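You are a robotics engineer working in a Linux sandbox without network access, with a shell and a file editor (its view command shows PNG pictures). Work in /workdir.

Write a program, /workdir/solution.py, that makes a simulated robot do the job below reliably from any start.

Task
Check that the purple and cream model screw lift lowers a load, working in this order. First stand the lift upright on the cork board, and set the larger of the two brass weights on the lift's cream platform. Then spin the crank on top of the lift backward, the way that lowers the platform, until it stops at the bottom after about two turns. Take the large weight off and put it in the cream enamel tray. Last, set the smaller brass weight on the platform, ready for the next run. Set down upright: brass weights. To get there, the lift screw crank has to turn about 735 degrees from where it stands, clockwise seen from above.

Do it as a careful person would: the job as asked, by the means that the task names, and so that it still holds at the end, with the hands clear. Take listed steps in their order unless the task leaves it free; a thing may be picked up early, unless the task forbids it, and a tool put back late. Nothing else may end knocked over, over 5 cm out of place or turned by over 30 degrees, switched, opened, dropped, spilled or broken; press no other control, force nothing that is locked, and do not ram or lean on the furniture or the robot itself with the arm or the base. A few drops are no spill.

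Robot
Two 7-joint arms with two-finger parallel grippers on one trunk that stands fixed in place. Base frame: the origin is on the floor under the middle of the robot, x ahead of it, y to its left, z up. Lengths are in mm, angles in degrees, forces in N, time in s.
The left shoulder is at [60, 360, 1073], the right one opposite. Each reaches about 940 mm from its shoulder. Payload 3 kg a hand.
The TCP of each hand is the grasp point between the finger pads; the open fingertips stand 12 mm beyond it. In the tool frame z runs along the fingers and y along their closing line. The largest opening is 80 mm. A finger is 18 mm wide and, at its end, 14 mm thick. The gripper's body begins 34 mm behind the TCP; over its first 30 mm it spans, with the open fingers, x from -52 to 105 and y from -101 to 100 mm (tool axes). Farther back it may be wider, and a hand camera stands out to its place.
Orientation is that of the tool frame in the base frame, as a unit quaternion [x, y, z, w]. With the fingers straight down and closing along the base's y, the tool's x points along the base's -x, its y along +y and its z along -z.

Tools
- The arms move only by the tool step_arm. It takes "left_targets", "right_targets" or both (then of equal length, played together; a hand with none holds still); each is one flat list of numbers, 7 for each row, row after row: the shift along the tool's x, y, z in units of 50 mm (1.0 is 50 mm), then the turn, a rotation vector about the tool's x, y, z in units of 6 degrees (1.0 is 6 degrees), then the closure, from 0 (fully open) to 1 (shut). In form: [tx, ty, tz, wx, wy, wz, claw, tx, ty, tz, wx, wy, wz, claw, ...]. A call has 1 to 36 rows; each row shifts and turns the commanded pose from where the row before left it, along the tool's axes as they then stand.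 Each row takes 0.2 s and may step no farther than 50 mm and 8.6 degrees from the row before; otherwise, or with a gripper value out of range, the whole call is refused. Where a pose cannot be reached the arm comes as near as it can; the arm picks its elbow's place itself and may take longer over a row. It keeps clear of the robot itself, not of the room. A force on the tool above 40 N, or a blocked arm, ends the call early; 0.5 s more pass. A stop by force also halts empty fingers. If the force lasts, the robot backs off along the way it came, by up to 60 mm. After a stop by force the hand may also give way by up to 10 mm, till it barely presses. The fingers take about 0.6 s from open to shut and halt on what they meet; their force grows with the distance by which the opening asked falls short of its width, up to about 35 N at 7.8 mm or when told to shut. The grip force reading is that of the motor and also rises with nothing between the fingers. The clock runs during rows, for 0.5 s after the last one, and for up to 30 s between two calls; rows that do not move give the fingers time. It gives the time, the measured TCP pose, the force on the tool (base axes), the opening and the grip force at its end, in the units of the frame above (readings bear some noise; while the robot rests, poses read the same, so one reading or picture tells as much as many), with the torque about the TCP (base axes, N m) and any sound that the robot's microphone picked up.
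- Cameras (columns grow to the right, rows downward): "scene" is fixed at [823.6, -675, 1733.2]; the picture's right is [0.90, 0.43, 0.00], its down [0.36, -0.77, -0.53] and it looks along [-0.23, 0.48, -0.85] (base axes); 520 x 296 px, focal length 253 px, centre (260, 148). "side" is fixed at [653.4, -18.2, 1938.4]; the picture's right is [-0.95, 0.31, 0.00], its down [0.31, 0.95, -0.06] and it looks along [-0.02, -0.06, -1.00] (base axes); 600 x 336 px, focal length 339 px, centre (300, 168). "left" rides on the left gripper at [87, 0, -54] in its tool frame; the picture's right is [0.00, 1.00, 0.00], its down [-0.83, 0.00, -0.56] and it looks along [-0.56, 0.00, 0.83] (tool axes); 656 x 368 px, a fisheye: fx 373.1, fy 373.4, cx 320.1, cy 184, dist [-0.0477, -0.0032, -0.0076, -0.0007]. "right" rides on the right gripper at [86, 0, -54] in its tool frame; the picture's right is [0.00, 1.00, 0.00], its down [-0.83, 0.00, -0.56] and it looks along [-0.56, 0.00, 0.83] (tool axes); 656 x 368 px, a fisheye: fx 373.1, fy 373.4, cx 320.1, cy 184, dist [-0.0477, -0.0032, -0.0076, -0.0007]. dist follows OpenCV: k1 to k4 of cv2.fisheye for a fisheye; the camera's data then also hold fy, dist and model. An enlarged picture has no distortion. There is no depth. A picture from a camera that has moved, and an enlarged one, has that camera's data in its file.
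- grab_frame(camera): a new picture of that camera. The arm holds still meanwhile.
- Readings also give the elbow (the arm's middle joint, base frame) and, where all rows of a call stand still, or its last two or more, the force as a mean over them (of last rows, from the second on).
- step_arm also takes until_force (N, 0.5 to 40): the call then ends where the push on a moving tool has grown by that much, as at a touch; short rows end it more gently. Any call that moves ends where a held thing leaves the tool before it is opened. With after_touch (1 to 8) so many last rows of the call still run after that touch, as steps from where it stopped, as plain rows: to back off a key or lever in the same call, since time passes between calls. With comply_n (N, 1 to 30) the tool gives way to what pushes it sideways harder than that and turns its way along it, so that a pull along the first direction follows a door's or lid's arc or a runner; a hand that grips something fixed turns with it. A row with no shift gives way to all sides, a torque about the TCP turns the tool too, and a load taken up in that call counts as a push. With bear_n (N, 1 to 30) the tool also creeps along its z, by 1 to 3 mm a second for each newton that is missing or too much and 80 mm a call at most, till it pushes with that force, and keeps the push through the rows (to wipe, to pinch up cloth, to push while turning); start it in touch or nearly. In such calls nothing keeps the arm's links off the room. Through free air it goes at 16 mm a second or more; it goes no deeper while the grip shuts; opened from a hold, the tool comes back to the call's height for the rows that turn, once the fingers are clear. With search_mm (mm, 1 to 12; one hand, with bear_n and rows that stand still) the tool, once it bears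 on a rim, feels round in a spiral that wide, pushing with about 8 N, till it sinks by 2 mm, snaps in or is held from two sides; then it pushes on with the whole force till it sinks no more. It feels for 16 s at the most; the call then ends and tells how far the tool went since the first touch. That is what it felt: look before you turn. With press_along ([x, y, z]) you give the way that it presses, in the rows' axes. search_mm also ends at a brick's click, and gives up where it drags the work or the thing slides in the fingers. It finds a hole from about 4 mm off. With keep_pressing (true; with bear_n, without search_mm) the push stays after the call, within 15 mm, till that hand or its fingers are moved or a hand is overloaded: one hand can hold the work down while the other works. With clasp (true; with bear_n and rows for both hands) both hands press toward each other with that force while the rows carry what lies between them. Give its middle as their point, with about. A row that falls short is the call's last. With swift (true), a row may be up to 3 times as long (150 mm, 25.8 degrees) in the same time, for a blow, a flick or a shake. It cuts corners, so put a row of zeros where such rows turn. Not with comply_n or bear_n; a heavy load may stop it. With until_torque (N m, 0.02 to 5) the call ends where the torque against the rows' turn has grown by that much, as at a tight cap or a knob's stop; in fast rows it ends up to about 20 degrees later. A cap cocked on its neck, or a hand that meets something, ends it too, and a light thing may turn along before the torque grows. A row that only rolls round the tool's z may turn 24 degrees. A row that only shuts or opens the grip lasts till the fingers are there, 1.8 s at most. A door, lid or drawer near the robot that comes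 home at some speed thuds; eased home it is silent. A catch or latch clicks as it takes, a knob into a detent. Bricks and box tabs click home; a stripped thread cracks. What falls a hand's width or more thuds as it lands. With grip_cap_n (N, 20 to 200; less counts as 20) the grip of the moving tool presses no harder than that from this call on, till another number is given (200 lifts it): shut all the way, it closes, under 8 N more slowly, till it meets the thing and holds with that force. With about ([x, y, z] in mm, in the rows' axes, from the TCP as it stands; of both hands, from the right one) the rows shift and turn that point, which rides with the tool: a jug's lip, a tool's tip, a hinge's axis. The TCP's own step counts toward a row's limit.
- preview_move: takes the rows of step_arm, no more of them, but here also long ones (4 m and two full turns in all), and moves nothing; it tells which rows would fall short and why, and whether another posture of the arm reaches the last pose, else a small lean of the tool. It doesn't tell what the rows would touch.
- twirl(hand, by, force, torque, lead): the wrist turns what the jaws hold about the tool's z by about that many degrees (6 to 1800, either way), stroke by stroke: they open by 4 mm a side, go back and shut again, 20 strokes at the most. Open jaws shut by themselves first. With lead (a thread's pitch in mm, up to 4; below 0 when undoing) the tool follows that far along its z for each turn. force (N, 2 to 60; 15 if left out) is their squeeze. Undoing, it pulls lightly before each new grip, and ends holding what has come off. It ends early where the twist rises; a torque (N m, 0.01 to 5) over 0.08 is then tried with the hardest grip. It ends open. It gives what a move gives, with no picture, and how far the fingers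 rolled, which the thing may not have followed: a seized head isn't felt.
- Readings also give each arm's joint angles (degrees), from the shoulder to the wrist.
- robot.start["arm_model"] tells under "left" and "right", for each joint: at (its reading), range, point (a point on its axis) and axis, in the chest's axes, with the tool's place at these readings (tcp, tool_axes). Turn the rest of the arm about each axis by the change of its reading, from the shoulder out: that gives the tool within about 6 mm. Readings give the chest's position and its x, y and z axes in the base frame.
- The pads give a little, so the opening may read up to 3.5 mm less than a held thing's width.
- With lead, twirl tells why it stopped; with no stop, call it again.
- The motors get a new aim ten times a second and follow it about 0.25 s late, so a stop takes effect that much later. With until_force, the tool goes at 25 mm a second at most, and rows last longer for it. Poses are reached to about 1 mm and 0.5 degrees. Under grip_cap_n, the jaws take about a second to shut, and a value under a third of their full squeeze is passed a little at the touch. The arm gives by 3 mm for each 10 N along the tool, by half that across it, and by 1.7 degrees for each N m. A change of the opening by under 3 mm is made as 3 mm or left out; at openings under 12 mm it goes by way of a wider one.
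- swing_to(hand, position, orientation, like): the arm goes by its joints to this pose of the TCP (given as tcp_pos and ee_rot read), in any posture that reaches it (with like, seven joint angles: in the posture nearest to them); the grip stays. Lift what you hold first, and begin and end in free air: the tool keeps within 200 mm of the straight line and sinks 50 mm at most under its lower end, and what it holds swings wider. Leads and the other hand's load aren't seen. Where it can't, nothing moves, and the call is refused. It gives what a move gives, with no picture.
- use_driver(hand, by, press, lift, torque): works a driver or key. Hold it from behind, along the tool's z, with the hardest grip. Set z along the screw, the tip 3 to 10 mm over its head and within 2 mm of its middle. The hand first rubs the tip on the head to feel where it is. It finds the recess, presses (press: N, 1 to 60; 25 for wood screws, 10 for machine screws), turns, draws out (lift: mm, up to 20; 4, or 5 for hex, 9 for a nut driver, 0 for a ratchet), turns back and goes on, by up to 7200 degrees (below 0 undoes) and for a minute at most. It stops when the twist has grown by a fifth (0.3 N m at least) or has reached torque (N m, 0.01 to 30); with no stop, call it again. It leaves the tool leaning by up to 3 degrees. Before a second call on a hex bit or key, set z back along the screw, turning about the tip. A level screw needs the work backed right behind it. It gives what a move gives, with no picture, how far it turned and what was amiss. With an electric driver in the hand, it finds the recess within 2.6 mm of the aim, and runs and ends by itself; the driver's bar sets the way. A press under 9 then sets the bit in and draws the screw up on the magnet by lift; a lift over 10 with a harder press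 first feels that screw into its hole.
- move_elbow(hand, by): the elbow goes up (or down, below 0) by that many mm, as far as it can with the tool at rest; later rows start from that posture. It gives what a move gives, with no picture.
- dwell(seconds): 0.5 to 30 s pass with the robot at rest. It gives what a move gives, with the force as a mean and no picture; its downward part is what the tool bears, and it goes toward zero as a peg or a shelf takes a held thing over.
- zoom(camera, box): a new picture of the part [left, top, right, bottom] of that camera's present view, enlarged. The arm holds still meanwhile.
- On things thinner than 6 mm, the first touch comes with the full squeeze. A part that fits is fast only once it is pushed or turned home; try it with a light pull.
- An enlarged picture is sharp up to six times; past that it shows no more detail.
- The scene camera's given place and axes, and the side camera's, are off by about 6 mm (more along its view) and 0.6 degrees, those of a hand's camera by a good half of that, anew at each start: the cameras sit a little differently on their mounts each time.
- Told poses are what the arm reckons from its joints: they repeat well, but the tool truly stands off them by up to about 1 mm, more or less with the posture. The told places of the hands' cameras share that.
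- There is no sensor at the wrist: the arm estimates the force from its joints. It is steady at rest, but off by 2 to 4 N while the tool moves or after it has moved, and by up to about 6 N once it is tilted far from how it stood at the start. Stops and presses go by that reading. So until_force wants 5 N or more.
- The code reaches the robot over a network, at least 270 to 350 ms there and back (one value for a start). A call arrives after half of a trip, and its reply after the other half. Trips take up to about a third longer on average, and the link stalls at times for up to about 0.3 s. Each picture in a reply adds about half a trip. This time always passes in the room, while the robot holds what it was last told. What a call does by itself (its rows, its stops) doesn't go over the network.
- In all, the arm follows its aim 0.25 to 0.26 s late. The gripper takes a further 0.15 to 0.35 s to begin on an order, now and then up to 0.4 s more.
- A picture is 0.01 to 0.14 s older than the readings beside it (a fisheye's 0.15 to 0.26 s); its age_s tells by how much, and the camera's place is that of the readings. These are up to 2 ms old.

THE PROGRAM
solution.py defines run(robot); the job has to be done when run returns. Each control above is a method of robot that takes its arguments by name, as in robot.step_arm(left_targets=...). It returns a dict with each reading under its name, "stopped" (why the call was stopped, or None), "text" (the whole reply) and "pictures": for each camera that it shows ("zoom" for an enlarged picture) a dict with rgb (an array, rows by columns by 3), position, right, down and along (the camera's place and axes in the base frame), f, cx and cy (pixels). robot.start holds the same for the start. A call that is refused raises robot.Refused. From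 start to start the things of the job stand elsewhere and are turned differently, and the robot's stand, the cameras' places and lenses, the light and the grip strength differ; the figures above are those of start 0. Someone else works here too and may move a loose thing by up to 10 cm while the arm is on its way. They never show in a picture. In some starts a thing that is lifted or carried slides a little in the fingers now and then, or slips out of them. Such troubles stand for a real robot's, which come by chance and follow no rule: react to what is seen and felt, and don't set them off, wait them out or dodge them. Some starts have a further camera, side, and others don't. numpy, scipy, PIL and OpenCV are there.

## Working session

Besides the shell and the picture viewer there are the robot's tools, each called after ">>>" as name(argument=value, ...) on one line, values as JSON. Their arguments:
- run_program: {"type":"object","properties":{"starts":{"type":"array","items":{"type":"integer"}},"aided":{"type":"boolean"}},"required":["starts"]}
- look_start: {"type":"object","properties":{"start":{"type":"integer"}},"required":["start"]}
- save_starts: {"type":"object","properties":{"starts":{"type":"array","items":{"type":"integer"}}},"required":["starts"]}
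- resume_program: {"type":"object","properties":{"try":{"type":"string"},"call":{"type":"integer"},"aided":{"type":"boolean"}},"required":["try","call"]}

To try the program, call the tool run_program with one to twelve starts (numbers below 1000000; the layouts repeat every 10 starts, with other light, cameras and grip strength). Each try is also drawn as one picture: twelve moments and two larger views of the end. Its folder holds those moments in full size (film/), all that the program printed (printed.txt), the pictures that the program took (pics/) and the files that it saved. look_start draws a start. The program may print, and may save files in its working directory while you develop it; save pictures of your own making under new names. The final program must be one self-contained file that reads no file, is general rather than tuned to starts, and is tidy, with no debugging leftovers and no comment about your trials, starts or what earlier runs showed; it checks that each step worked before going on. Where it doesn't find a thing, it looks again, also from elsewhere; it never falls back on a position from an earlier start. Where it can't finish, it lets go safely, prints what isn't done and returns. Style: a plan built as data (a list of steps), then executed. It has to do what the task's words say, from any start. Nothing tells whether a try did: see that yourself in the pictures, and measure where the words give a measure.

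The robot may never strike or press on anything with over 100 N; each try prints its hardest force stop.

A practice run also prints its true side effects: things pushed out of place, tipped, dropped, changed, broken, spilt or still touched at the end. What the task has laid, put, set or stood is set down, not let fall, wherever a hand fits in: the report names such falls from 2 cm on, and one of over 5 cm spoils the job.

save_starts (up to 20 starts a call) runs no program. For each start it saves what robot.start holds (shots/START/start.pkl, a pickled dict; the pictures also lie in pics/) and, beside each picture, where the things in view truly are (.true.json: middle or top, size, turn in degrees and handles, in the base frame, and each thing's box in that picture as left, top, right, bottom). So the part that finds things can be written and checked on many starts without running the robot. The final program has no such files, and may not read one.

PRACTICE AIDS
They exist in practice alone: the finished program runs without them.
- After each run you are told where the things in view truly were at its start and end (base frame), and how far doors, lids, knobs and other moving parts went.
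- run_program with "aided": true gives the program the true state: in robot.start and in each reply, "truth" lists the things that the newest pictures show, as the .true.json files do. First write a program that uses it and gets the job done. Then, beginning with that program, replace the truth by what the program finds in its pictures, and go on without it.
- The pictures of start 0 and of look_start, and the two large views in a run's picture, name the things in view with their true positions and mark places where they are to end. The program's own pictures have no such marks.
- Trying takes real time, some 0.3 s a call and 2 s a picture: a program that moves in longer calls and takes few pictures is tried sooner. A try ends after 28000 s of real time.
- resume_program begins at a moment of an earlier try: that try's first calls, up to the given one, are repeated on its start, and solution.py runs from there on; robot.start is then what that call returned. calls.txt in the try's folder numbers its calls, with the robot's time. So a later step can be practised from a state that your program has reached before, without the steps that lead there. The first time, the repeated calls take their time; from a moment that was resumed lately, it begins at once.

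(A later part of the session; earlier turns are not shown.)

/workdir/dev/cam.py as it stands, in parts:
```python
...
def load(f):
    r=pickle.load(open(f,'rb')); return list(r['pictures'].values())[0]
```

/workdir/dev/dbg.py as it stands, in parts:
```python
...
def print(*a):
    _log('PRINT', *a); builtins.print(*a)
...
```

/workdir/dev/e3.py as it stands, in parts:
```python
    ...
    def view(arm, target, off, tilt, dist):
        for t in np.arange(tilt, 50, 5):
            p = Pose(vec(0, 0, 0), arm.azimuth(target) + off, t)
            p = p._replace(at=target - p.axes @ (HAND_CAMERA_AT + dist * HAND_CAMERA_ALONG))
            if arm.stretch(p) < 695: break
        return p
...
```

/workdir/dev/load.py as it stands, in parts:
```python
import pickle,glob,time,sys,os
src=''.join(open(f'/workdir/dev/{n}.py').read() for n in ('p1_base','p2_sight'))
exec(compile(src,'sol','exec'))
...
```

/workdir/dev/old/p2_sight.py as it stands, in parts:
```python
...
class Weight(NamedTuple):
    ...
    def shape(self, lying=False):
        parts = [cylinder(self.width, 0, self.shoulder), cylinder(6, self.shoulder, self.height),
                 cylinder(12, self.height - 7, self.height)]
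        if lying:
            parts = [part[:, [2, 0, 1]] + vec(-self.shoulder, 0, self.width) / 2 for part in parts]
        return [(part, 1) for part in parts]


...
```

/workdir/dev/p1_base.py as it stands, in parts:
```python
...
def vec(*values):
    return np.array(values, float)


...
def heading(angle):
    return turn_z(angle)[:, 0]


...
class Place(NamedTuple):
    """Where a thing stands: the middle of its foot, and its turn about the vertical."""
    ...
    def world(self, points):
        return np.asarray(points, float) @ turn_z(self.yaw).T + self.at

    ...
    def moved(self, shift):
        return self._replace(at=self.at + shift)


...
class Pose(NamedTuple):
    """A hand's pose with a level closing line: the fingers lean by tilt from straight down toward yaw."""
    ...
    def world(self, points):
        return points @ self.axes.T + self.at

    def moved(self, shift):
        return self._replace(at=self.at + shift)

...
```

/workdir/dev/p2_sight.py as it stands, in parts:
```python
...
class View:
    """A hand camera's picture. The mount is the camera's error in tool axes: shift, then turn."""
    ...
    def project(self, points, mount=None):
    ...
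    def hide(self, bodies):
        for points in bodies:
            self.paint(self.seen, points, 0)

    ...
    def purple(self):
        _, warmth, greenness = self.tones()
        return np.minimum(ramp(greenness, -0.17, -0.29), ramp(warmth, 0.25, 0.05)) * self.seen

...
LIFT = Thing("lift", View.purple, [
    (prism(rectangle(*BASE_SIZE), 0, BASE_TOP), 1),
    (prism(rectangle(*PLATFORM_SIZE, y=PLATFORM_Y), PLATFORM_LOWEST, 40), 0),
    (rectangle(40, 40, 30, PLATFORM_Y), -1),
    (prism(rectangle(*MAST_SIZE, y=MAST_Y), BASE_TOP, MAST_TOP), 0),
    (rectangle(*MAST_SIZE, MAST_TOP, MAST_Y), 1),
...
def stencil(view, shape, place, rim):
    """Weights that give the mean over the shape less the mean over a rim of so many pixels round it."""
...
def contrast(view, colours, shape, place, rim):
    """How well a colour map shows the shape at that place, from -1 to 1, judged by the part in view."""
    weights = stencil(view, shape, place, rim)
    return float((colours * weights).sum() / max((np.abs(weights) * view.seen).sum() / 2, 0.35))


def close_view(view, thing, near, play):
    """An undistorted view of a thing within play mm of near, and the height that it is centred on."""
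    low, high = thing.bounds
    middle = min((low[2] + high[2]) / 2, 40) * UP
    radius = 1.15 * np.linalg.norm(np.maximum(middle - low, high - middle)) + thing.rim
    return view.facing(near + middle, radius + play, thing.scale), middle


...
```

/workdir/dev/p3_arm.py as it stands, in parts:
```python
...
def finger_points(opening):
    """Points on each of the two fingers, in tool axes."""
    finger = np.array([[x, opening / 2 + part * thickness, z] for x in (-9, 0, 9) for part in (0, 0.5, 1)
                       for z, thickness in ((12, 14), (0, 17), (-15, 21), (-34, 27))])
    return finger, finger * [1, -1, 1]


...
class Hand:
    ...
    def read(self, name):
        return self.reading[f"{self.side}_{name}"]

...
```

```bash
cd /workdir; cat dev/p3_arm.py dev/p4_scene.py
```

```text
# ---------------------------------------------------------------- hands

FULL_OPENING = 80.0
EASY_STRETCH, MOST_STRETCH = 640.0, 700.0   # from shoulder to wrist
WRIST_BACK, WRIST_ASIDE = 207.0, 88.0       # the wrist's place behind the TCP and beside the tool's axis
IMPOSSIBLE = 100.0                          # a cost that rules a choice out

# Points on the hand in tool axes: its body, the box on it, the camera with its bracket, the wrist.
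HAND_POINTS = np.vstack([
    grid([-20, 0, 20], np.linspace(-100, 100, 15), [-34]),
    grid([-30, 30], np.linspace(-100, 100, 11), [-64, -95]),
    grid([-52, -40], [-22, 0, 22], [-41, -60, -78]),
    [[x, y, z] for x, z in ((40, -38), (60, -41), (78, -44), (96, -46), (110, -66)) for y in (-24, 0, 24)],
    cylinder(90, -150, -100),
])


def finger_points(opening):
    """Points on each of the two fingers, in tool axes."""
    finger = np.array([[x, opening / 2 + part * thickness, z] for x in (-9, 0, 9) for part in (0, 0.5, 1)
                       for z, thickness in ((12, 14), (0, 17), (-15, 21), (-34, 27))])
    return finger, finger * [1, -1, 1]


def hand_points(opening):
    return np.vstack([HAND_POINTS, *finger_points(opening)])


class Hand:
    """One arm with its gripper and camera: its latest readings, its reach, its moves and its views."""

    def __init__(self, robot, side):
        self.robot, self.side = robot, side
        self.reading = robot.start
        model = robot.start["arm_model"][side]
        self.shoulder = np.add(robot.start["chest position"], model["point"][0])
        roll = np.sign(model["axis"][6][2]) * np.array(model["range"][6])
        self.roll_middle, self.roll_reach = roll.mean(), np.ptp(roll) / 2
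        self.asked_opening = FULL_OPENING
        self.load = None
        self.mount, self.calibrated = np.zeros(6), False
        picture = robot.start["pictures"][side]
        self.wood = wood_colour(picture["rgb"])
        in_tool = {name: np.array(picture[name]) @ self.axes for name in ("right", "down", "along")}
        in_tool["position"] = (picture["position"] - self.pose.at) @ self.axes
        self.lens = View({**picture, **in_tool}, np.eye(3), self.mount, self.wood)

    def read(self, name):
        return self.reading[f"{self.side}_{name}"]

    @property
    def axes(self):
        return Rotation.from_quat(self.read("ee_rot")).as_matrix()

    @property
    def pose(self):
        axes = self.axes
        yaw = bearing(axes[:, 1]) - 90
        tilt = np.degrees(np.arctan2(axes[:, 2] @ heading(yaw), -axes[2, 2]))
        return self.unwound(Pose(vec(*self.read("tcp_pos")), yaw, float(tilt)))

    def on_own_side(self, pose):
        """A pose given for the left hand, mirrored for the right one."""
        sign = np.sign(self.shoulder[1])
        return Pose(pose.at * [1, sign, 1], pose.yaw * sign, pose.tilt)

    # Reach

    def azimuth(self, point):
        return bearing(point - self.shoulder)

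    def roll(self, pose):
        """About how far the last joint stands from the middle of its range."""
        return wrap(pose.yaw - self.azimuth(pose.backed(WRIST_BACK).at) - self.roll_middle)

    def unwound(self, pose):
        """The same pose, with its yaw counted the way that the last joint can turn to it."""
        return pose._replace(yaw=wrap(pose.yaw, self.azimuth(pose.backed(WRIST_BACK).at) + self.roll_middle))

    def stretch(self, pose):
        """The least distance from shoulder to wrist that the pose needs."""
        along = pose.axes[:, 2]
        offset = pose.at - WRIST_BACK * along - self.shoulder
        ahead = offset @ along
        return float(np.hypot(ahead, np.linalg.norm(offset - ahead * along) - WRIST_ASIDE))

    def strain(self, pose):
        """A cost for nearing the end of the arm's reach or of the wrist's roll."""
        stretch, room = self.stretch(pose), self.roll_reach - abs(self.roll(pose))
        if stretch > MOST_STRETCH or room < 20:
            return IMPOSSIBLE
        return 0.1 * max(0, stretch - EASY_STRETCH) + 0.1 * max(0, 60 - room)

    # Moves

    def path(self, waypoints, step, turn):
        return between([self.pose, *map(self.unwound, waypoints)], step, turn)

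    def rows(self, poses):
        at, axes, rows = self.pose.at, self.axes, []
        for pose in poses:
            shift = (pose.at - at) @ axes / 50
            turn = Rotation.from_matrix(axes.T @ pose.axes).as_rotvec(degrees=True) / 6
            rows += [*shift, *turn, 1 - self.asked_opening / FULL_OPENING]
            at, axes = pose.at, pose.axes
        return {f"{self.side}_targets": [float(value) for value in rows]}

    def reaches(self, *waypoints):
        return "fall short" not in self.robot.preview_move(**self.rows(self.path(waypoints, 1000, 120)))["text"]

    def is_at(self, pose, tolerance):
        turn = np.degrees(Rotation.from_matrix(self.axes.T @ pose.axes).magnitude())
        return np.linalg.norm(self.pose.at - pose.at) < tolerance and turn < tolerance

    def move(self, *waypoints, step=40, turn=7.5, **options):
        """Goes through the waypoints, and tells why it was stopped, if it was."""
        poses = self.path(waypoints, step, turn)
        while poses:
            part, poses = poses[:36], poses[36:]
            self.reading = self.robot.step_arm(**self.rows(part), **options)
            if self.reading["stopped"]:
                return self.reading["stopped"]
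            if not self.is_at(part[-1], 8):
                return "out of reach"
            if poses:
                poses = self.path(poses[:1], step, turn) + poses[1:]
        return None

    def go(self, *waypoints, **options):
        stopped = self.move(*waypoints, **options)
        if not stopped and not self.is_at(waypoints[-1], 2):
            stopped = self.move(waypoints[-1], **options)
        if stopped:
            raise Setback(f"the {self.side} hand did not arrive ({stopped})")

    def way_over(self, pose, height):
        """Waypoints to a pose that cross the bench at no less than a height."""
        here = self.pose
        return [here.at_height(max(here.at[2], height)), pose.at_height(max(pose.at[2], height)), pose]

    def set_opening(self, opening):
        """Opens or shuts the fingers in place, and gives the opening that they came to."""
        self.asked_opening = min(opening, FULL_OPENING)
        rows = [0, 0, 0, 0, 0, 0, 1 - self.asked_opening / FULL_OPENING] * 3
        self.reading = self.robot.step_arm(**{f"{self.side}_targets": rows})
        return self.read("opening")

    def grips(self, width):
        return -4 < self.read("opening") - width < 2

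    # Views

    def viewpoint(self, target, yaw, tilt, distance, height):
        """A pose, at no less than a height, that aims the camera at a target; tilted more if reach needs it."""
        position, axes = self.lens.camera()
        for tilt in np.arange(tilt, 40, 4):
            pose = Pose(target, yaw, tilt)
            offset, along = pose.axes @ position, pose.axes @ axes[:, 2]
            pose = pose.moved(-offset - along * max(distance, (target[2] - offset[2] - height) / along[2]))
            if self.stretch(pose) < MOST_STRETCH - 15:
                break
        return pose

    def look(self, target=None, radius=0):
        """The camera's whole picture, or the surroundings of a target enlarged."""
        if target is None:
            picture = self.robot.grab_frame(camera=self.side)["pictures"][self.side]
        else:
            point = (target - self.pose.at) @ self.axes
            half = max(self.lens.focal[0] * radius / np.linalg.norm(point - self.lens.camera()[0]), 50)
            last = vec(*self.lens.seen.shape[::-1]) - 1
            middle = np.clip(self.lens.project(point), 0, last)
            box = [int(edge) for side in (-half, half) for edge in np.clip(middle + side, 0, last)]
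            picture = self.robot.zoom(camera=self.side, box=box)["pictures"]["zoom"]
        view = View(picture, self.axes, self.mount, self.wood)
        view.hide(self.pose.world(finger * [1.2, 1, 1.05]) for finger in finger_points(self.read("opening")))
        return view


# ---------------------------------------------------------------- what is known of the bench

BENCH_HEIGHT = 760.0    # a first guess, until the lift has been measured
CLUTTER_HEIGHT = 100.0
ROOM = 15.0             # the clearance that is wanted round hands and loads

TRAY_SOLIDS = [block(TRAY_SIZE, 0, TRAY_FLOOR),
               *(block((6, TRAY_SIZE[1]), 0, TRAY_RIM, x=side * (TRAY_SIZE[0] / 2 - 3)) for side in (-1, 1)),
               *(block((TRAY_SIZE[0], 6), 0, TRAY_RIM, y=side * (TRAY_SIZE[1] / 2 - 3)) for side in (-1, 1))]
BASE_SOLID = block(BASE_SIZE, 0, BASE_TOP)
MAST_SOLID = block(MAST_SIZE, BASE_TOP, MAST_TOP, y=MAST_Y)


class Scene:
    """Where the things were last seen."""

    def __init__(self):
        self.level = BENCH_HEIGHT
        self.places = {}
        self.fallen = set()     # weights that lie on their side
        self.crank = 0.0        # how far the crank is from its bottom stop
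        self.clutter = None

    def appearance(self, thing):
        return thing.lying if thing in self.fallen else thing

    def platform(self):
        """The platform's place and solid."""
        lift = self.places[LIFT]
        return Place(lift.world([0, PLATFORM_Y, platform_height(self.crank)]), lift.yaw), block(PLATFORM_SIZE, -8, 0)

    def solids(self, thing):
        """A thing's blocks, each with its place."""
        place = self.places[thing]
        if thing is LIFT:
            crank = Place(place.world([0, MAST_Y, 0]), place.yaw + self.crank)
            return [(place, BASE_SOLID), self.platform(), (place, MAST_SOLID),
                    (crank, Box.around(CRANK_ARM)), (crank, Box.around(CRANK_KNOB))]
        return [(place, box) for box in (TRAY_SOLIDS if thing is TRAY else [self.appearance(thing).bounds])]

    def ground(self, thing, point):
        """The point on whatever would bear the thing there."""
        bearers = {BOARD: 1} if thing is LIFT else {BOARD: 1, TRAY: 1, LIFT: 2} if thing in WEIGHTS else {}
        tops = [place.at[2] + box.high[2] for other, count in bearers.items() if other in self.places
                for place, box in self.solids(other)[:count] if box.margin(place.local(point)) > 0]
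        return vec(point[0], point[1], max(tops, default=self.level))

    def distances(self, points, things):
        return [box.distance(place.local(points)).min()
                for thing in things if thing in self.places for place, box in self.solids(thing)]

    def crowding(self, points, without=None):
        """A cost for points that come near the things, or near the dark gear whose height isn't known."""
        distances = np.array(self.distances(points, [thing for thing in THINGS if thing is not without]))
        cost = 0.5 * np.maximum(ROOM - distances, 0).sum() + IMPOSSIBLE * (distances.min() < 1.5)
        low = points[points[:, 2] < self.level + CLUTTER_HEIGHT, :2]
        if self.clutter is not None and len(low):
            cost += 0.4 * max(0, 2 * ROOM - self.clutter.query(low, distance_upper_bound=2 * ROOM)[0].min())
        return cost

    def in_sight(self, point, eye):
        """Whether the lift leaves the line from a point to an eye free."""
        line = point + np.arange(50, 300, 10)[:, None] * (eye - point) / np.linalg.norm(eye - point)
        return min(self.distances(line, [LIFT]), default=np.inf) > 25

    def board_margin(self, lift):
        """How far a lift at that place stays inside the board's edges."""
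        return BOARD.bounds.margin(self.places[BOARD].local(lift.world(rectangle(*BASE_SIZE))))

    def spots_between(self):
        """Points on the bench, among its things."""
        pairs = itertools.combinations([place.at for place in self.places.values()], 2)
        return [vec(*(a + (b - a) * part)[:2], self.level) for a, b in pairs for part in np.linspace(0, 1, 7)]


# ---------------------------------------------------------------- choosing grips and routes

APPROACH = 110.0    # hands come and go along their fingers by this much
LIFT_OFF = 22.0
STROKE = 60.0
KNOB_GRIP = 172.0
GRIP_PLAY = {LIFT: 38.0, LARGE: 20.0, SMALL: 20.0}      # how much wider than the thing the fingers open

# Grips in the thing's frame. The lift is taken by the top of an upright, a weight round its body.
LIFT_GRIPS = [Pose(vec(end * 34, MAST_Y, 127), yaw, tilt)
              for end in (-1, 1) for yaw in (0, 180) for tilt in range(-42, 43, 7)]
WEIGHT_GRIPS = [Pose(18 * UP, 0, tilt) for tilt in (0, 14, 22, 27)]
PLATFORM_GRIP = WEIGHT_GRIPS[3]


class Choice(NamedTuple):
    cost: float
    place: Place


class Transfer(NamedTuple):
    """A way to move a thing: from the pose that takes it to the pose that puts it down."""
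    cost: float
    hand: Hand
    grip: Pose
    take: Pose
    put: Pose


def foot_points(scene, thing):
    """Points in the lower part of a thing, in its own frame."""
    low, high = BASE_SOLID if thing is LIFT else scene.appearance(thing).bounds
    return Box(low + 3 * UP, high).points(14)


def approach_points(pose, opening):
    """The room that a hand sweeps on its way down to a pose."""
    poses = [pose.backed(part * APPROACH) for part in (0, 0.2, 0.5, 1)]
    poses += [poses[-1].moved(rise * UP) for rise in (35, 70)]
    return np.vstack([pose.world(hand_points(opening)) for pose in poses])


def easiest(scene, hand, thing, grip, choices, as_goal):
    """The choice of place at which a hand takes or puts a thing with most ease."""
    opening = thing.grip_width + GRIP_PLAY[thing]
    without = None if thing is LIFT and not as_goal else thing
    rough = [Choice(cost + hand.strain(grip.on(place)), place) for cost, place in choices]
    best = Choice(IMPOSSIBLE, None)
    for cost, place in sorted(rough, key=lambda choice: choice.cost)[:60]:
        if cost >= best.cost:
            break
        points = approach_points(grip.on(place), opening)
        if as_goal:
            points = np.vstack([points, place.world(foot_points(scene, thing))])
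        cost += scene.crowding(points, without)
        if cost < best.cost:
            best = Choice(cost, place)
    return best


def transfers(scene, hand, thing, grips, sources, goals):
    """For each grip that serves, the easiest way to move a thing from one of the sources to one of the goals."""
    found = []
    for grip in grips:
        source = easiest(scene, hand, thing, grip, sources, as_goal=False)
        goal = easiest(scene, hand, thing, grip, goals if source.place else [], as_goal=True)
        if goal.place:
            take, put = hand.unwound(grip.on(source.place)), hand.unwound(grip.on(goal.place))
            cost = source.cost + goal.cost + 0.06 * abs(grip.tilt) + 0.01 * abs(put.yaw - take.yaw)
            found.append(Transfer(cost, hand, grip, take, put))
    return sorted(found, key=lambda transfer: transfer.cost)


def any_turn(hand, point, span=120, step=12):
    """A round thing at a point may be held from any side; best the way that the arm points."""
    return [Choice(0.03 * abs(turn), Place(point, hand.azimuth(point) + turn)) for turn in range(-span, span + 1, step)]


def knob_grip(hand, lift):
    """The cost and the tilt with which a hand can work the crank all the way round.

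    The strokes drag the lift the less, the more upright the hand is."""
    pivot = lift.world([0, MAST_Y, KNOB_GRIP])
    azimuth = hand.azimuth(pivot)
    for tilt in range(0, 51, 5):
        stretch = hand.stretch(Pose(pivot + CRANK_RADIUS * heading(azimuth), azimuth + STROKE / 2, tilt))
        if stretch < EASY_STRETCH + 20 + tilt / 2:
            break
    return 0.1 * tilt + 0.3 * max(0, stretch - MOST_STRETCH + 15), tilt


def places_on_board(scene, worker):
    """Places for the lift on the board, cheaper the farther from its edges and the handier for the worker."""
    board, choices = scene.places[BOARD], []
    for x, y, turn in grid(range(-48, 49, 12), range(-36, 37, 12), range(-60, 61, 10)):
        place = Place(board.world([x, y, BOARD_TOP]), worker.azimuth(board.at) + turn - 90)
        margin = scene.board_margin(place)
        if margin > 5:
            platform = Place(place.world([0, PLATFORM_Y, PLATFORM_LOWEST]), place.yaw + 90)
            work = worker.strain(PLATFORM_GRIP.on(platform)) + knob_grip(worker, place)[0] + 0.03 * abs(turn)
            choices.append(Choice(work + 0.4 * max(0, 28 - margin), place))
    return choices


def route(scene, thing, transfer):
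    """Waypoints that carry a thing low and clear of the others, from over its place to over its goal."""
    _, hand, grip, take, put = transfer
    foot, fingers = foot_points(scene, thing), hand_points(thing.grip_width)

    def waypoints(height, leave, enter, aside, turned):
        z = scene.level + grip.at[2] + height
        first, last = (pose.at_height(max(z, pose.at[2] + LIFT_OFF)) for pose in (take, put))
        out, before = first.moved(-leave * heading(take.yaw)), last.moved(-enter * heading(put.yaw))
        start, end = out.at_height(z), before.at_height(z)
        centre = (start.carries(grip).at + end.carries(grip).at) / 2 + aside * heading(bearing(end.at - start.at) + 90)
        turn = start.toward(end, turned)
        middle = grip._replace(tilt=turn.tilt).on(Place(centre, turn.yaw - grip.yaw))
        return [first, out, start, middle, end, before, last]

    def cost(height, leave, enter, aside, turned):
        poses = between(waypoints(height, leave, enter, aside, turned), 25, 12)
        points = [np.vstack([pose.world(fingers), pose.carries(grip).world(foot)]) for pose in poses]
        strain = max((hand.strain(pose) for pose in poses), default=0)
        crowding = scene.crowding(np.vstack(points), thing) if poses else 0
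        return crowding + strain + 0.08 * height + 0.01 * (leave + enter) + 0.02 * abs(aside) + abs(turned - 0.5)

    heights, asides = (32, 50, 66), (0, -60, 60, -120, 120)
    if thing is LIFT:
        options = grid(heights, [0], [0], asides, (0.5, 0.1, 0.9))
    else:
        options = grid(heights, (0, 80), (0, 80), asides, [0.5])
    least, option = min(((cost(*option), option) for option in options), key=lambda pair: pair[0])
    return waypoints(*option) if least < IMPOSSIBLE else None
```

```bash
cd /workdir; cat dev/p5_job.py
```

```text
# ---------------------------------------------------------------- the job

CRUISE = 245.0      # over the bench: a height at which an empty hand passes over everything
TOUCH = 6.0
OVERRUN = 8.0

# Poses of the left hand, with heights over the bench; those of the right hand mirror them.
PARK = Pose(vec(480, 380, 340), 0, 0)
LOOKOUTS = [Pose(vec(545, 200, 410), 0, -5), Pose(vec(500, 20, 390), -20, -5),
            Pose(vec(480, 400, 390), 10, -8), Pose(vec(660, 230, 340), -10, 10)]


class Job:
    """The checks and actions that the plan is made of. A check looks anew; an action builds on that look."""

    def __init__(self, robot):
        self.robot, self.scene = robot, Scene()
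        self.left, self.right = Hand(robot, "left"), Hand(robot, "right")
        self.crank_overrun = False

    # Getting about

    def other(self, hand):
        return self.right if hand is self.left else self.left

    def station(self, hand, pose):
        return hand.on_own_side(pose).moved(self.scene.level * UP)

    def travel(self, hand, pose, opening=FULL_OPENING):
        """Takes an empty hand over the bench to a pose, with the other one out of its way."""
        self.park(self.other(hand))
        hand.asked_opening = opening
        hand.go(*hand.way_over(pose, self.scene.level + CRUISE))

    def park(self, hand):
        pose = self.station(hand, PARK)
        if not hand.is_at(pose, 20):
            hand.go(*hand.way_over(pose, self.scene.level + CRUISE))

    def withdraw(self, hand):
        hand.go(hand.pose.backed(APPROACH), step=22)

    def view_of(self, hand, target, radius, yaw, tilt, distance):
        self.travel(hand, hand.viewpoint(target, yaw, tilt, distance, self.scene.level + CRUISE))
        return hand.look(target, radius)

    # Finding the things

    def wide_views(self, first):
        for pose in LOOKOUTS:
            for hand in (first, self.other(first)):
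                self.travel(hand, self.station(hand, pose))
                yield hand.look()

    def survey(self):
        """Gets the rough places of all things, and of the dark gear round them."""
        scene, views, best = self.scene, [], {}
        for view in self.wide_views(self.right):
            views.append(view)
            for thing in THINGS:
                best[thing] = best_of([best.get(thing, best_of([])), *search(view, thing, scene.level)])
            scene.places = {thing: found.place for thing, found in best.items() if found.score > thing.least_score}
            if len(views) > 1 and self.all_found():
                break
        for view in views:
            self.hide_lift(view)
        clutter = np.vstack([dark_clutter(view, scene.level + 10) for view in views])
        scene.clutter = KDTree(clutter[:, :2]) if len(clutter) else None

    def all_found(self):
        return len(self.scene.places) == len(THINGS)

    def hide_lift(self, view):
        if LIFT in self.scene.places:
            view.hide(place.world(Box(low - 6, high + 6).points(200)) for place, (low, high) in self.scene.solids(LIFT))

    def guesses(self, hand, thing):
        """Where a thing may be: where it was last seen, then what wide views from all over suggest."""
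        yield self.scene.places[thing].at
        for view in self.wide_views(hand):
            if thing is BOARD:
                self.hide_lift(view)
            for found in search(view, thing, self.scene.level)[:2]:
                if found.score > thing.least_score - 0.1:
                    yield found.place.at

    def find(self, hand, thing):
        """Measures a thing's place from close by."""
        measure = self.measure_lift if thing is LIFT else self.measure_weight if thing in WEIGHTS else self.measure_flat
        for near in self.guesses(hand, thing):
            if measure(hand, thing, self.scene.ground(thing, near)):
                return self.scene.places[thing]
        raise Setback(f"the {thing.name} is not to be seen")

    def measure_flat(self, hand, thing, near):
        view = self.view_of(hand, near, 260, hand.azimuth(near), -8, 400)
        self.hide_lift(view)
        found = sight(view, thing, near, 110)
        if found.score > thing.least_score:
            self.scene.places[thing] = found.place
        return found.score > thing.least_score

    def measure_lift(self, hand, thing, near):
        """Fits the holes of the lift's base. A hand's first fit, from three sides, calibrates its camera."""
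        scene, azimuth = self.scene, hand.azimuth(near)
        front = azimuth + np.clip(wrap(scene.places[thing].yaw + 90 - azimuth), -30, 30)
        aspects = [] if hand.calibrated else [(azimuth + 55, 10), (azimuth - 55, 10)]
        aspects, sets = aspects + [(front, -12)], []
        for yaw, tilt in aspects:
            for _ in range(2):
                view = self.view_of(hand, near + 80 * UP, 150, yaw, tilt, 310)
                found = sight(view, thing, near, 110)
                shift, near = gap(found.place.at, near), scene.ground(thing, found.place.at)
                if found.score < thing.least_score:
                    return False
                if shift < 35:
                    break
            sets.append(base_holes(view, found.place))
        if min(len(holes) for _, holes, _ in sets) < 20:
            return False
        place, mount, misfit = fit_lift(sets, found.place)
        if misfit > 1:
            return False
        hand.mount = view.mount = mount
        hand.calibrated = True
        scene.level += place.at[2] - scene.ground(thing, place.at)[2]
        for flat in (BOARD, TRAY):
            scene.places[flat] = scene.places[flat]._replace(at=scene.ground(flat, scene.places[flat].at))
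        scene.places[thing], scene.crank = place, crank_travel(view, place)
        return True

    def measure_weight(self, hand, weight, near):
        """Two views from different sides tell a weight's place, and whether it stands or lies."""
        scene, middle, azimuth = self.scene, near + 15 * UP, hand.azimuth(near)
        yaws = [azimuth + turn for turn in (-30, 30, -60, 60, -85, 85, 0)]
        yaws.sort(key=lambda yaw: not scene.in_sight(middle, middle + 250 * UP - 180 * heading(yaw)))
        views = [self.view_of(hand, middle, 70, yaw, 0, 300) for yaw in yaws[:2]]

        def agreed(thing):
            first, second = (sight(view, thing, near, 35) for view in views)
            at = scene.ground(weight, (first.place.at + second.place.at) / 2)
            if abs(at[2] - near[2]) > 2:
                first, second = (sight(view, thing, at, 35) for view in views)
            turn = wrap(second.place.yaw - first.place.yaw)
            discord = gap(first.place.at, second.place.at) / 80 + abs(turn) / 300
            return Sighting((first.score + second.score) / 2 - discord,
                            Place((first.place.at + second.place.at) / 2, first.place.yaw + turn / 2))

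        fits = {thing: agreed(thing) for each in WEIGHTS for thing in (each, each.lying)}
        best = best_of(fits[thing] for thing in (weight, weight.lying))
        rivals = [fit.score for fit in fits.values() if gap(fit.place.at, best.place.at) < 15]
        if best.score < max(weight.least_score, *rivals):
            return False
        scene.places[weight] = best.place
        scene.fallen = scene.fallen - {weight} | ({weight} if best is fits[weight.lying] else set())
        return True

    # Carrying things

    def confirm(self, hand, thing, place):
        """Makes sure that a thing is still where the hand is heading."""
        shifts = grid(range(-24, 25, 6), range(-24, 25, 6), [0])
        found = sight_shifted(hand.look(), self.scene.appearance(thing), place, shifts)
        if found.score < thing.least_score - 0.05 or gap(found.place.at, place.at) > 9:
            raise Setback(f"the {thing.name} is no longer where it was")

    def sag(self, hand, thing, grip):
        """How far a held thing has slid down in the fingers."""
        if not hand.grips(thing.grip_width):
            raise Setback(f"the {thing.name} has slipped in the fingers")
        place = hand.pose.carries(grip)
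        found = sight_shifted(hand.look(), self.scene.appearance(thing), place, grid([0], [0], range(-30, 5, 2)))
        return place.at[2] - found.place.at[2]

    def take(self, thing, transfer):
        _, hand, grip, pose, _ = transfer
        self.travel(hand, pose.backed(APPROACH), thing.grip_width + GRIP_PLAY[thing])
        for distance in (APPROACH, 55, 0):
            if distance < APPROACH:
                hand.go(pose.backed(distance), step=14, until_force=10)
            self.confirm(hand, thing, pose.carries(grip))
        hand.set_opening(0)
        if not hand.grips(thing.grip_width):
            raise Setback(f"the fingers did not close on the {thing.name}")
        hand.load = thing

    def set_down(self, hand, thing, grip, pose):
        """Lowers a load until it rests, and lets go; not if it meets something else, or nothing."""
        for _ in range(3):
            if not hand.move(pose.moved(-8 * UP), step=2.5, until_force=TOUCH):
                break
            early = hand.pose.at[2] - pose.at[2]
            if early < 5 or early - self.sag(hand, thing, grip) < 5:
                self.scene.places[thing] = pose.carries(grip)
                self.release(hand)
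                return
        raise Setback(f"the {thing.name} did not come to rest where it should")

    def release(self, hand):
        hand.load = None
        hand.set_opening(hand.read("opening") + 15)
        self.withdraw(hand)

    def carry(self, thing, transfer, waypoints):
        """Takes a thing along a route. If that fails, the hand brings it back over its old place."""
        _, hand, grip, take, put = transfer
        self.take(thing, transfer)
        passed, sag = [take.moved(LIFT_OFF * UP)], 0
        try:
            hand.go(passed[0], step=8)
            if self.sag(hand, thing, grip) > 7:
                raise Setback(f"the {thing.name} has slid in the fingers")
            for leg in (waypoints[:4], waypoints[4:6], waypoints[6:]):
                leg = [pose.moved(sag * UP) for pose in leg]
                hand.go(*leg, step=16, turn=5)
                passed += leg
                sag = max(0, self.sag(hand, thing, grip) - 3)
            self.set_down(hand, thing, grip, put)
        except Setback:
            if hand.load and hand.read("opening") > 5:
                hand.move(*passed[::-1], step=16, turn=5)
            self.scene.places[thing] = hand.pose.carries(grip)
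            raise

    def carry_by_first(self, thing, candidates):
        """Carries a thing by the first way that has a clear route and that the arm can follow, if any."""
        for transfer in candidates[:6]:
            _, hand, _, take, put = transfer
            waypoints = route(self.scene, thing, transfer)
            if waypoints:
                self.park(self.other(hand))
                way_in = hand.way_over(take.backed(APPROACH), self.scene.level + CRUISE)
                if hand.reaches(*way_in, take, *waypoints, put, put.backed(APPROACH)):
                    self.carry(thing, transfer, waypoints)
                    return True
        return False

    def let_go(self):
        """Sets down whatever a hand holds, and draws the hands back from the things."""
        for hand in (self.left, self.right):
            if hand.load and hand.read("opening") > 5:
                hand.move(hand.pose.moved(-90 * UP), step=2.5, until_force=TOUCH)
            hand.load = None
            if hand.asked_opening == 0:
                hand.set_opening(hand.read("opening") + 15)
            if hand.pose.at[2] < self.scene.level + CRUISE - 10:
                hand.move(hand.pose.backed(APPROACH), step=22)

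    # The lift's place

    def lift_is_on_board(self, overhang):
        hand = self.right if self.right.calibrated else self.left
        lift = self.find(hand, LIFT)
        self.find(hand, BOARD)
        return self.scene.board_margin(lift) > -overhang

    def put_lift_on_board(self, _overhang):
        """Where no grip serves at both ends, the lift is first turned or brought nearer for a new one."""
        scene, hand = self.scene, self.left
        lift = self.scene.places[LIFT] if hand.calibrated else self.find(hand, LIFT)
        source = [Choice(0, lift)]
        if self.carry_by_first(LIFT, transfers(scene, hand, LIFT, LIFT_GRIPS, source, places_on_board(scene, self.right))):
            return
        stages = [Choice(cost + 0.03 * gap(spot, lift.at), place)
                  for spot in scene.spots_between() for cost, place in any_turn(hand, spot, span=24)]
        if not self.carry_by_first(LIFT, transfers(scene, hand, LIFT, LIFT_GRIPS, source, stages)):
            raise Setback("there is no way to carry the lift")

    # The weights

    def platform_goal(self):
        """The platform's place, the part of it that a weight's middle may stand in, and the best spot."""
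        self.find(self.right, LIFT)
        place, _ = self.scene.platform()
        return place, PLATFORM_SIZE, place.world([0, -4, 0])

    def tray_goal(self):
        place = self.find(self.right, TRAY).moved(TRAY_FLOOR * UP)
        return place, TRAY_INSIDE, place.at

    def weight_stands_on(self, weight, goal):
        place, size, self.goal = goal(self)
        foot = place.local(self.find(self.right, weight).at)
        inside = block(size, 0, 0).margin(foot) > weight.grip_width / 2 - 3
        return inside and abs(foot[2]) < 3 and weight not in self.scene.fallen

    def put_weight(self, weight, _goal):
        """Where no grip serves at both ends, either hand first takes the weight to a handier spot."""
        scene, at = self.scene, self.scene.places[weight].at
        if weight in scene.fallen:
            raise Setback(f"the {weight.name} lies on its side")
        direct = transfers(scene, self.right, weight, WEIGHT_GRIPS, any_turn(self.right, at), any_turn(self.right, self.goal, step=4))
        if self.carry_by_first(weight, direct):
            return
        raise Setback(f"there is no way to carry the {weight.name}")

    # The crank

    def crank_is_down(self):
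        self.find(self.right, LIFT)
        return self.crank_overrun and self.scene.crank < 6

    def turn_crank(self):
        """Some strokes clockwise; near the bottom a single one that runs a little past the stop.

        The knob doesn't spin, so the hand turns with it, lets go, and turns back."""
        scene, hand = self.scene, self.right
        lift, last = scene.places[LIFT], scene.crank < STROKE
        angle = max(scene.crank, 0) + OVERRUN if last else min(scene.crank - STROKE / 3, 4 * STROKE)
        strokes = int(np.ceil(angle / (STROKE + OVERRUN)))
        stroke, pivot = angle / strokes, lift.world([0, MAST_Y, KNOB_GRIP])
        attitude = hand.azimuth(pivot) + stroke / 2, knob_grip(hand, lift)[1]
        for number in range(strokes):
            grip = Pose(pivot + CRANK_RADIUS * heading(lift.yaw + scene.crank - number * stroke), *attitude)
            if number == 0:
                self.travel(hand, grip.moved(45 * UP), 40)
                hand.go(grip, step=12, until_force=10)
            else:
                hand.go(grip)
            hand.set_opening(0)
            if not hand.grips(KNOB_WIDTH):
                raise Setback("the fingers did not close on the crank's knob")
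            grip = hand.pose
            stopped = hand.move(*(grip.turned(-part * stroke, pivot) for part in np.linspace(0.1, 1, 10)))
            if stopped:
                raise Setback(f"the crank's stroke was stopped ({stopped})")
            hand.set_opening(36)
        hand.go(hand.pose.moved(45 * UP), step=22)
        self.crank_overrun = last

    # Working through the plan

    def perform(self, step):
        """Checks and acts by turns until the step is seen to be done, and tells whether it is."""
        for attempts_left in range(step.attempts, -1, -1):
            try:
                if step.is_done(self, *step.about):
                    return True
                if attempts_left:
                    step.act(self, *step.about)
            except (Setback, self.robot.Refused) as setback:
                print(f"Setback in '{step.name}': {setback}")
                self.let_go()
        return False

    def stand_clear(self):
        for hand in (self.left, self.right):
            hand.move(*hand.way_over(self.station(hand, PARK), self.scene.level + CRUISE))


class Step(NamedTuple):
    name: str
    is_done: Callable
    act: Callable
    about: tuple = ()
    attempts: int = 7


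PLAN = [
    Step("find the things", Job.all_found, Job.survey, attempts=2),
    Step("stand the lift on the cork board", Job.lift_is_on_board, Job.put_lift_on_board, (4,)),
    Step("set the large weight on the platform", Job.weight_stands_on, Job.put_weight, (LARGE, Job.platform_goal)),
    Step("crank the platform down to its stop", Job.crank_is_down, Job.turn_crank, attempts=14),
    Step("put the large weight in the tray", Job.weight_stands_on, Job.put_weight, (LARGE, Job.tray_goal)),
    Step("see that the lift is still on the board", Job.lift_is_on_board, Job.put_lift_on_board, (12,)),
    Step("set the small weight on the platform", Job.weight_stands_on, Job.put_weight, (SMALL, Job.platform_goal)),
]


def run(robot):
    job = Job(robot)
    for number, step in enumerate(PLAN):
        if not job.perform(step):
            print("Not done: " + "; ".join(step.name for step in PLAN[number:]))
            break
    else:
        print("All steps are done.")
    job.stand_clear()
```

```bash
cd /workdir; grep -v knob_grip runs/006_start9/log.txt | grep -v "sight cork" | cut -c1-230 | head -120
```

```text
[  0    0.0] perform  [find the things   [] 2]
[  6   10.7] perform  [stand the lift on the cork board   [4] 7]
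[  8   16.7]     sight lift 0.87([645.8 176.2 760. ] 27.5)
[ 10   21.6]     sight lift 0.79([646.8 173.3 760. ] 28.5)
[ 12   25.9]     sight lift 0.84([644.8 176.5 760. ] 28.0)
[ 12   25.9]   fit_lift -> [([643.7 173.6 759.9] 27.7) [-1.  -1.7  3.3 -0.  -0.   0.1] 0.35] 
[ 12   25.9]   crank_travel -> 735.00 
[ 12   25.9]   find  left lift -> ([643.7 173.6 759.9] 27.7) 
[ 14   29.1]   find  left cork board -> ([845.1 -38.9 759.9] 12.0) 
[ 14   29.1]   transfers -> [np.float64(23.4), np.float64(24.0), np.float64(24.7), np.float64(28.0), np.float64(28.3), np.float64(28.5)] 
[ 14   29.1]   route -> ok 
[ 15   29.1] carry  lift T23.4 left g([-34.  37. 127.] 0.0 42.0) take([596.4 190.6 886.9] 27.7 42.0) put([831.2  -0.9 894.9] -67.8 42.0) [([596.4 190.6 918.9] 27.7 42.0) ([596.4 190.6 918.9] 27.7 42.0) ([596.4 190.6 918.9] 27.7 42
[ 17   34.3]   sight_shifted -> 0.82([643.7 173.6 759.9] 27.7) 
[ 18   38.2]    TRUTH model screw lift [644.0, 172.0, 831.0] -> [694.0, 196.0, 831.0] 29.0 tilt 0
[ 18   38.2]    TRUTH crank 733.5
[ 18   38.2]    arm left 4 {'until_force': 10} stop: None [564.7, 173.3, 928.1] F [1.2, 1.5, 0.4] o 62.9 J [ 69  10 -46 138 -74  26 118] 
[ 19   38.2]   sight_shifted -> 0.37([667.7 185.6 759.9] 27.7) 
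[ 19   38.2] PRINT Setback in 'stand the lift on the cork board': the lift is no longer where it was
[ 19   38.2] let_go 
[ 22   43.3]     sight lift 0.87([696.1 199.4 759.9] 29.5)
[ 24   45.6]     sight lift 0.87([693.9 197.7 759.9] 29.5)
[ 24   45.6]   fit_lift -> [([693.4 197.1 760.9] 29.4) [-1.  -1.7  3.3 -0.  -0.   0.1] 0.16] 
[ 24   45.6]   crank_travel -> 735.00 
[ 24   45.6]   find  left lift -> ([693.4 197.1 760.9] 29.4) 
[ 26   48.8]   find  left cork board -> ([844.4 -40.2 760.9] 12.0) 
[ 26   48.8]   transfers -> [np.float64(23.3), np.float64(23.9), np.float64(24.6), np.float64(27.9), np.float64(28.2), np.float64(28.4)] 
[ 26   48.8]   route -> ok 
[ 27   48.8] carry  lift T23.3 left g([-34.  37. 127.] 0.0 42.0) take([645.7 212.7 887.9] 29.4 42.0) put([830.6  -2.3 895.9] -67.8 42.0) [([645.7 212.7 919.9] 29.4 42.0) ([645.7 212.7 919.9] 29.4 42.0) ([645.7 212.7 919.9] 29.4 42
[ 29   54.0]   sight_shifted -> 0.82([693.4 197.1 760.9] 29.4) 
[ 30   57.9]    arm left 4 {'until_force': 10} stop: None [613.4, 194.0, 928.7] F [1.7, 0.5, 1.3] o 62.9 J [ 96  46 -70 137  27   7  44] 
[ 31   57.9]   sight_shifted -> 0.83([705.4 203.1 760.9] 29.4) 
[ 31   57.9] PRINT Setback in 'stand the lift on the cork board': the lift is no longer where it was
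[ 31   57.9] let_go 
[ 34   63.0]     sight lift 0.86([694.4 198.6 760.9] 29.5)
[ 34   63.0]   fit_lift -> [([693.5 197.7 760.4] 29.4) [-1.  -1.7  3.3 -0.  -0.   0.1] 0.12] 
[ 34   63.0]   crank_travel -> 734.00 
[ 34   63.0]   find  left lift -> ([693.5 197.7 760.4] 29.4) 
[ 36   66.3]   find  left cork board -> ([846.  -41.1 760.4] 11.5) 
[ 36   66.3]   transfers -> [np.float64(23.8), np.float64(24.3), np.float64(27.2), np.float64(28.3), np.float64(28.4), np.float64(28.4)] 
[ 36   66.3]   route -> ok 
[ 37   66.3] carry  lift T23.8 left g([-34.  37. 127.] 0.0 42.0) take([645.7 213.3 887.4] 29.4 42.0) put([832.2  -2.8 895.4] -67.9 42.0) [([645.7 213.3 919.4] 29.4 42.0) ([645.7 213.3 919.4] 29.4 42.0) ([645.7 213.3 919.4] 29.4 42
[ 39   71.5]   sight_shifted -> 0.80([693.5 197.7 760.4] 29.4) 
[ 40   75.4]    arm left 4 {'until_force': 10} stop: None [614.5, 195.0, 928.4] F [1.3, 1.3, 1.3] o 62.9 J [ 97  48 -70 136  35   9  38] 
[ 41   75.4]   sight_shifted -> 0.85([705.5 203.7 760.4] 29.4) 
[ 41   75.4] PRINT Setback in 'stand the lift on the cork board': the lift is no longer where it was
[ 41   75.4] let_go 
[ 44   80.8]     sight lift 0.86([694.8 198.1 760.4] 29.5)
[ 44   80.8]   fit_lift -> [([693.6 197.9 760.5] 29.5) [-1.  -1.7  3.3 -0.  -0.   0.1] 0.26] 
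[ 44   80.8]   crank_travel -> 735.00 
[ 44   80.8]   find  left lift -> ([693.6 197.9 760.5] 29.5) 
[ 47   85.1]   find  left cork board -> ([844.4 -40.3 760.5] 12.5) 
[ 47   85.1]   transfers -> [np.float64(23.2), np.float64(23.7), np.float64(24.4), np.float64(27.7), np.float64(28.4), np.float64(28.6)] 
[ 47   85.1]   route -> ok 
[ 48   85.1] carry  lift T23.2 left g([-34.  37. 127.] 0.0 42.0) take([645.8 213.4 887.5] 29.5 42.0) put([830.7  -2.6 895.5] -67.8 42.0) [([645.8 213.4 919.5] 29.5 42.0) ([645.8 213.4 919.5] 29.5 42.0) ([645.8 213.4 919.5] 29.5 42
[ 50   90.0]   sight_shifted -> 0.80([693.6 197.9 760.5] 29.5) 
[ 51   93.9]    arm left 4 {'until_force': 10} stop: None [614.2, 195.2, 929.1] F [0.2, 0.8, 0.7] o 62.9 J [ 98  50 -71 135  39  10  34] 
[ 52   93.9]   sight_shifted -> 0.85([705.6 203.9 760.5] 29.5) 
[ 52   93.9] PRINT Setback in 'stand the lift on the cork board': the lift is no longer where it was
[ 52   93.9] let_go 
[ 55   99.1]     sight lift 0.86([694.9 198.2 760.5] 29.5)
[ 55   99.1]   fit_lift -> [([693.7 197.6 760.3] 29.4) [-1.  -1.7  3.3 -0.  -0.   0.1] 0.11] 
[ 55   99.1]   crank_travel -> 734.50 
[ 55   99.1]   find  left lift -> ([693.7 197.6 760.3] 29.4) 
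[ 57  102.2]   find  left cork board -> ([844.4 -40.3 760.3] 12.0) 
[ 57  102.2]   transfers -> [np.float64(23.4), np.float64(23.9), np.float64(24.6), np.float64(27.9), np.float64(28.2), np.float64(28.4)] 
[ 57  102.2]   route -> ok 
[ 58  102.2] carry  lift T23.4 left g([-34.  37. 127.] 0.0 42.0) take([646.  213.2 887.3] 29.4 42.0) put([830.6  -2.3 895.3] -67.8 42.0) [([646.  213.2 919.3] 29.4 42.0) ([646.  213.2 919.3] 29.4 42.0) ([646.  213.2 919.3] 29.4 42
[ 60  107.3]   sight_shifted -> 0.80([693.7 197.6 760.3] 29.4) 
[ 61  111.3]    arm left 4 {'until_force': 10} stop: None [614.4, 194.7, 927.4] F [1.3, 1.6, 0.0] o 62.9 J [ 98  50 -70 135  42  10  32] 
[ 62  111.3]   sight_shifted -> 0.85([705.7 203.6 760.3] 29.4) 
[ 62  111.3] PRINT Setback in 'stand the lift on the cork board': the lift is no longer where it was
[ 62  111.3] let_go 
[ 65  116.5]     sight lift 0.86([693.7 197.6 760.3] 29.5)
[ 65  116.5]   fit_lift -> [([693.4 197.5 760.1] 29.4) [-1.  -1.7  3.3 -0.  -0.   0.1] 0.11] 
[ 65  116.5]   crank_travel -> 734.00 
[ 65  116.5]   find  left lift -> ([693.4 197.5 760.1] 29.4) 
[ 67  119.7]   find  left cork board -> ([844.4 -40.3 760.1] 12.0) 
[ 67  119.7]   transfers -> [np.float64(23.4), np.float64(23.9), np.float64(24.6), np.float64(27.9), np.float64(28.3), np.float64(28.4)] 
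[ 67  119.7]   route -> ok 
[ 68  119.7] carry  lift T23.4 left g([-34.  37. 127.] 0.0 42.0) take([645.6 213.  887.1] 29.4 42.0) put([830.6  -2.3 895.1] -67.8 42.0) [([645.6 213.  919.1] 29.4 42.0) ([645.6 213.  919.1] 29.4 42.0) ([645.6 213.  919.1] 29.4 42
[ 70  125.0]   sight_shifted -> 0.81([693.4 197.5 760.1] 29.4) 
[ 71  128.8]    arm left 4 {'until_force': 10} stop: None [613.5, 194.4, 927.8] F [1.4, 1.1, -0.1] o 62.9 J [ 98  51 -71 135  44  11  31] 
[ 72  128.8]   sight_shifted -> 0.85([705.4 203.5 760.1] 29.4) 
[ 72  128.8] PRINT Setback in 'stand the lift on the cork board': the lift is no longer where it was
[ 72  128.8] let_go 
[ 75  134.0]     sight lift 0.86([694.7 197.8 760.1] 29.5)
[ 75  134.0]   fit_lift -> [([693.5 197.6 760.4] 29.4) [-1.  -1.7  3.3 -0.  -0.   0.1] 0.12] 
[ 75  134.0]   crank_travel -> 734.50 
[ 75  134.0]   find  left lift -> ([693.5 197.6 760.4] 29.4) 
[ 78  138.5]   find  left cork board -> ([844.4 -40.3 760.4] 11.5) 
[ 78  138.5]   transfers -> [np.float64(23.5), np.float64(24.1), np.float64(24.8), np.float64(28.0), np.float64(28.1), np.float64(28.2)] 
[ 78  138.5]   route -> ok 
[ 79  138.5] carry  lift T23.5 left g([-34.  37. 127.] 0.0 42.0) take([645.7 213.1 887.4] 29.4 42.0) put([830.5  -2.  895.4] -67.8 42.0) [([645.7 213.1 919.4] 29.4 42.0) ([645.7 213.1 919.4] 29.4 42.0) ([645.7 213.1 919.4] 29.4 42
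[ 81  143.5]   sight_shifted -> 0.81([693.5 197.6 760.4] 29.4) 
[ 82  147.3]    arm left 4 {'until_force': 10} stop: None [613.7, 194.6, 928.2] F [1.2, 1.2, -0.6] o 62.9 J [ 98  52 -71 134  46  11  29] 
[ 83  147.3]   sight_shifted -> 0.84([705.5 203.6 760.4] 29.4) 
[ 83  147.3] PRINT Setback in 'stand the lift on the cork board': the lift is no longer where it was
[ 83  147.3] let_go 
[ 86  152.3]     sight lift 0.86([694.7 197.9 760.4] 29.5)
[ 86  152.3]   fit_lift -> [([693.7 197.9 760.4] 29.5) [-1.  -1.7  3.3 -0.  -0.   0.1] 0.12] 
[ 86  152.3]   crank_travel -> 734.00 
[ 86  152.3]   find  left lift -> ([693.7 197.9 760.4] 29.5) 
[ 88  155.7]   find  left cork board -> ([844.4 -40.3 760.4] 12.5) 
[ 88  155.7] PRINT Not done: stand the lift on the cork board; set the large weight on the platform; crank the platform down to its stop; put the large weight in the tray; see that the lift is still on the board; set the small wei
[ 90  160.7] END cpu 21
```

```bash
cd /workdir; ls runs/006_start9 | head -50 | tr '\n' ' '; cat dev/load.py; cat > dev/lib.py <<'EOF'
import pickle, glob, sys, os
import numpy as np
for _p in ('p1_base','p2_sight','p3_arm','p4_scene','p5_job'):
    exec(open(f'/workdir/dev/{_p}.py').read())
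np.set_printoptions(precision=1, suppress=True, linewidth=250)
from PIL import Image
def lv(path):
    d = pickle.load(open(path,'rb'))
    v = View(d['pic'], d['axes'], d['mount'], d['wood'])
    pose = Pose(*d['pose'])
    v.hide(pose.world(f * [1.2, 1, 1.05]) for f in finger_points(d['opening']))
    return v, pose, d
def outline(img, view, pts, col=(255,0,0), k=1):
    hull = cv2.convexHull(np.round(view.project(pts) * k * 8).astype(np.int32))
    cv2.polylines(img, [hull], True, col, 1, cv2.LINE_AA, shift=3)
def cmap(m): return np.repeat((np.clip(m+0.5,0,1)*255).astype(np.uint8)[...,None],3,2)
def row(imgs, h=360):
    return np.hstack([cv2.resize(np.ascontiguousarray(i).astype(np.uint8), (int(i.shape[1]*h/i.shape[0]), h)) for i in imgs])
def col(rows):
    w = max(r.shape[1] for r in rows)
    return np.vstack([np.pad(r, ((0,0),(0,w-r.shape[1]),(0,0))) for r in rows])
def save(img, p): Image.fromarray(img.astype(np.uint8)).save(p)
EOF
cat > dev/t17.py <<'EOF'
exec(open('/workdir/dev/lib.py').read())
rows=[]
for n in (29,31):
    v,pose,d = lv(f'runs/006_start9/c{n:03d}.pkl')
    place = Place(vec(693.4,197.1,760.9),29.4)
    img = v.image.astype(np.uint8).copy()
    for part,val in LIFT.shape: outline(img, v, place.world(part))
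    close,_ = close_view(v, LIFT, place.at, 24)
    ci = close.image.astype(np.uint8).copy()
    for part,val in LIFT.shape: outline(ci, close, place.world(part))
    w = stencil(close, LIFT.shape, place, 8)
    print(d['pic'].get('age_s'), [round(contrast(close, close.purple(), LIFT.shape, place.moved(s*heading(29)), 8),2) for s in range(-24,25,6)])
    rows.append(row([img, ci, cmap(close.purple()), cmap(np.sign(w)/2)]))
save(col(rows),'tmp/a.png')
EOF
python dev/t17.py
```

```text
c003.pkl c006.pkl c008.pkl c010.pkl c012.pkl c014.pkl c017.pkl c019.pkl c022.pkl c024.pkl c026.pkl c029.pkl c031.pkl c034.pkl c036.pkl c039.pkl c041.pkl c044.pkl c047.pkl c050.pkl c052.pkl c055.pkl c057.pkl c060.pkl c062.pkl c065.pkl c067.pkl c070.pkl c072.pkl c075.pkl c078.pkl c081.pkl c083.pkl c086.pkl c088.pkl calls.txt film film.png log.txt pics printed.txt solution.py import pickle,glob,time,sys,os
src=''.join(open(f'/workdir/dev/{n}.py').read() for n in ('p1_base','p2_sight'))
exec(compile(src,'sol','exec'))
np.set_printoptions(precision=1,suppress=True,linewidth=200)
_wood={}
def ld(f,mount=None):
    d=pickle.load(open(f,'rb')); run=os.path.dirname(f)
    if (run,d['side']) not in _wood:
        for g in sorted(glob.glob(run+'/*_survey.pkl'))[:2]:
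            e=pickle.load(open(g,'rb')); _wood[run,e['side']]=wood_colour(e['pic']['rgb'])
    v=d['view']=View(d['pic'],d['axes'],np.zeros(6) if mount is None else mount,_wood[run,d['side']]); o=d['opening']/2
    v.hide([Pose(*d['pose']).world(np.vstack([grid([-10,10],[o,o+15],[13]),grid([-12,12],[o,o+28],[-34])])*[1,sg,1]) for sg in (-1,1)])
    return d
def tp(d,name):
    T=d['truth']
    if name in T: t=T[name]; return Place(vec(*t['centre'][:2],t['foot_top_z'][0]),t['yaw'])
    t=T[name+'.top']; return Place(vec(*t['top'][:2],760),t['yaw']+1.2)
NAMES={LIFT:'model screw lift',BOARD:'cork work board',TRAY:'enamel parts tray',LARGE:'large brass weight',SMALL:'small brass weight'}
0.234 [0.4, 0.52, 0.63, 0.79, 0.82, 0.78, 0.75, 0.69, 0.58]
0.228 [0.3, 0.41, 0.54, 0.68, 0.75, 0.84, 0.9, 0.86, 0.72]
```

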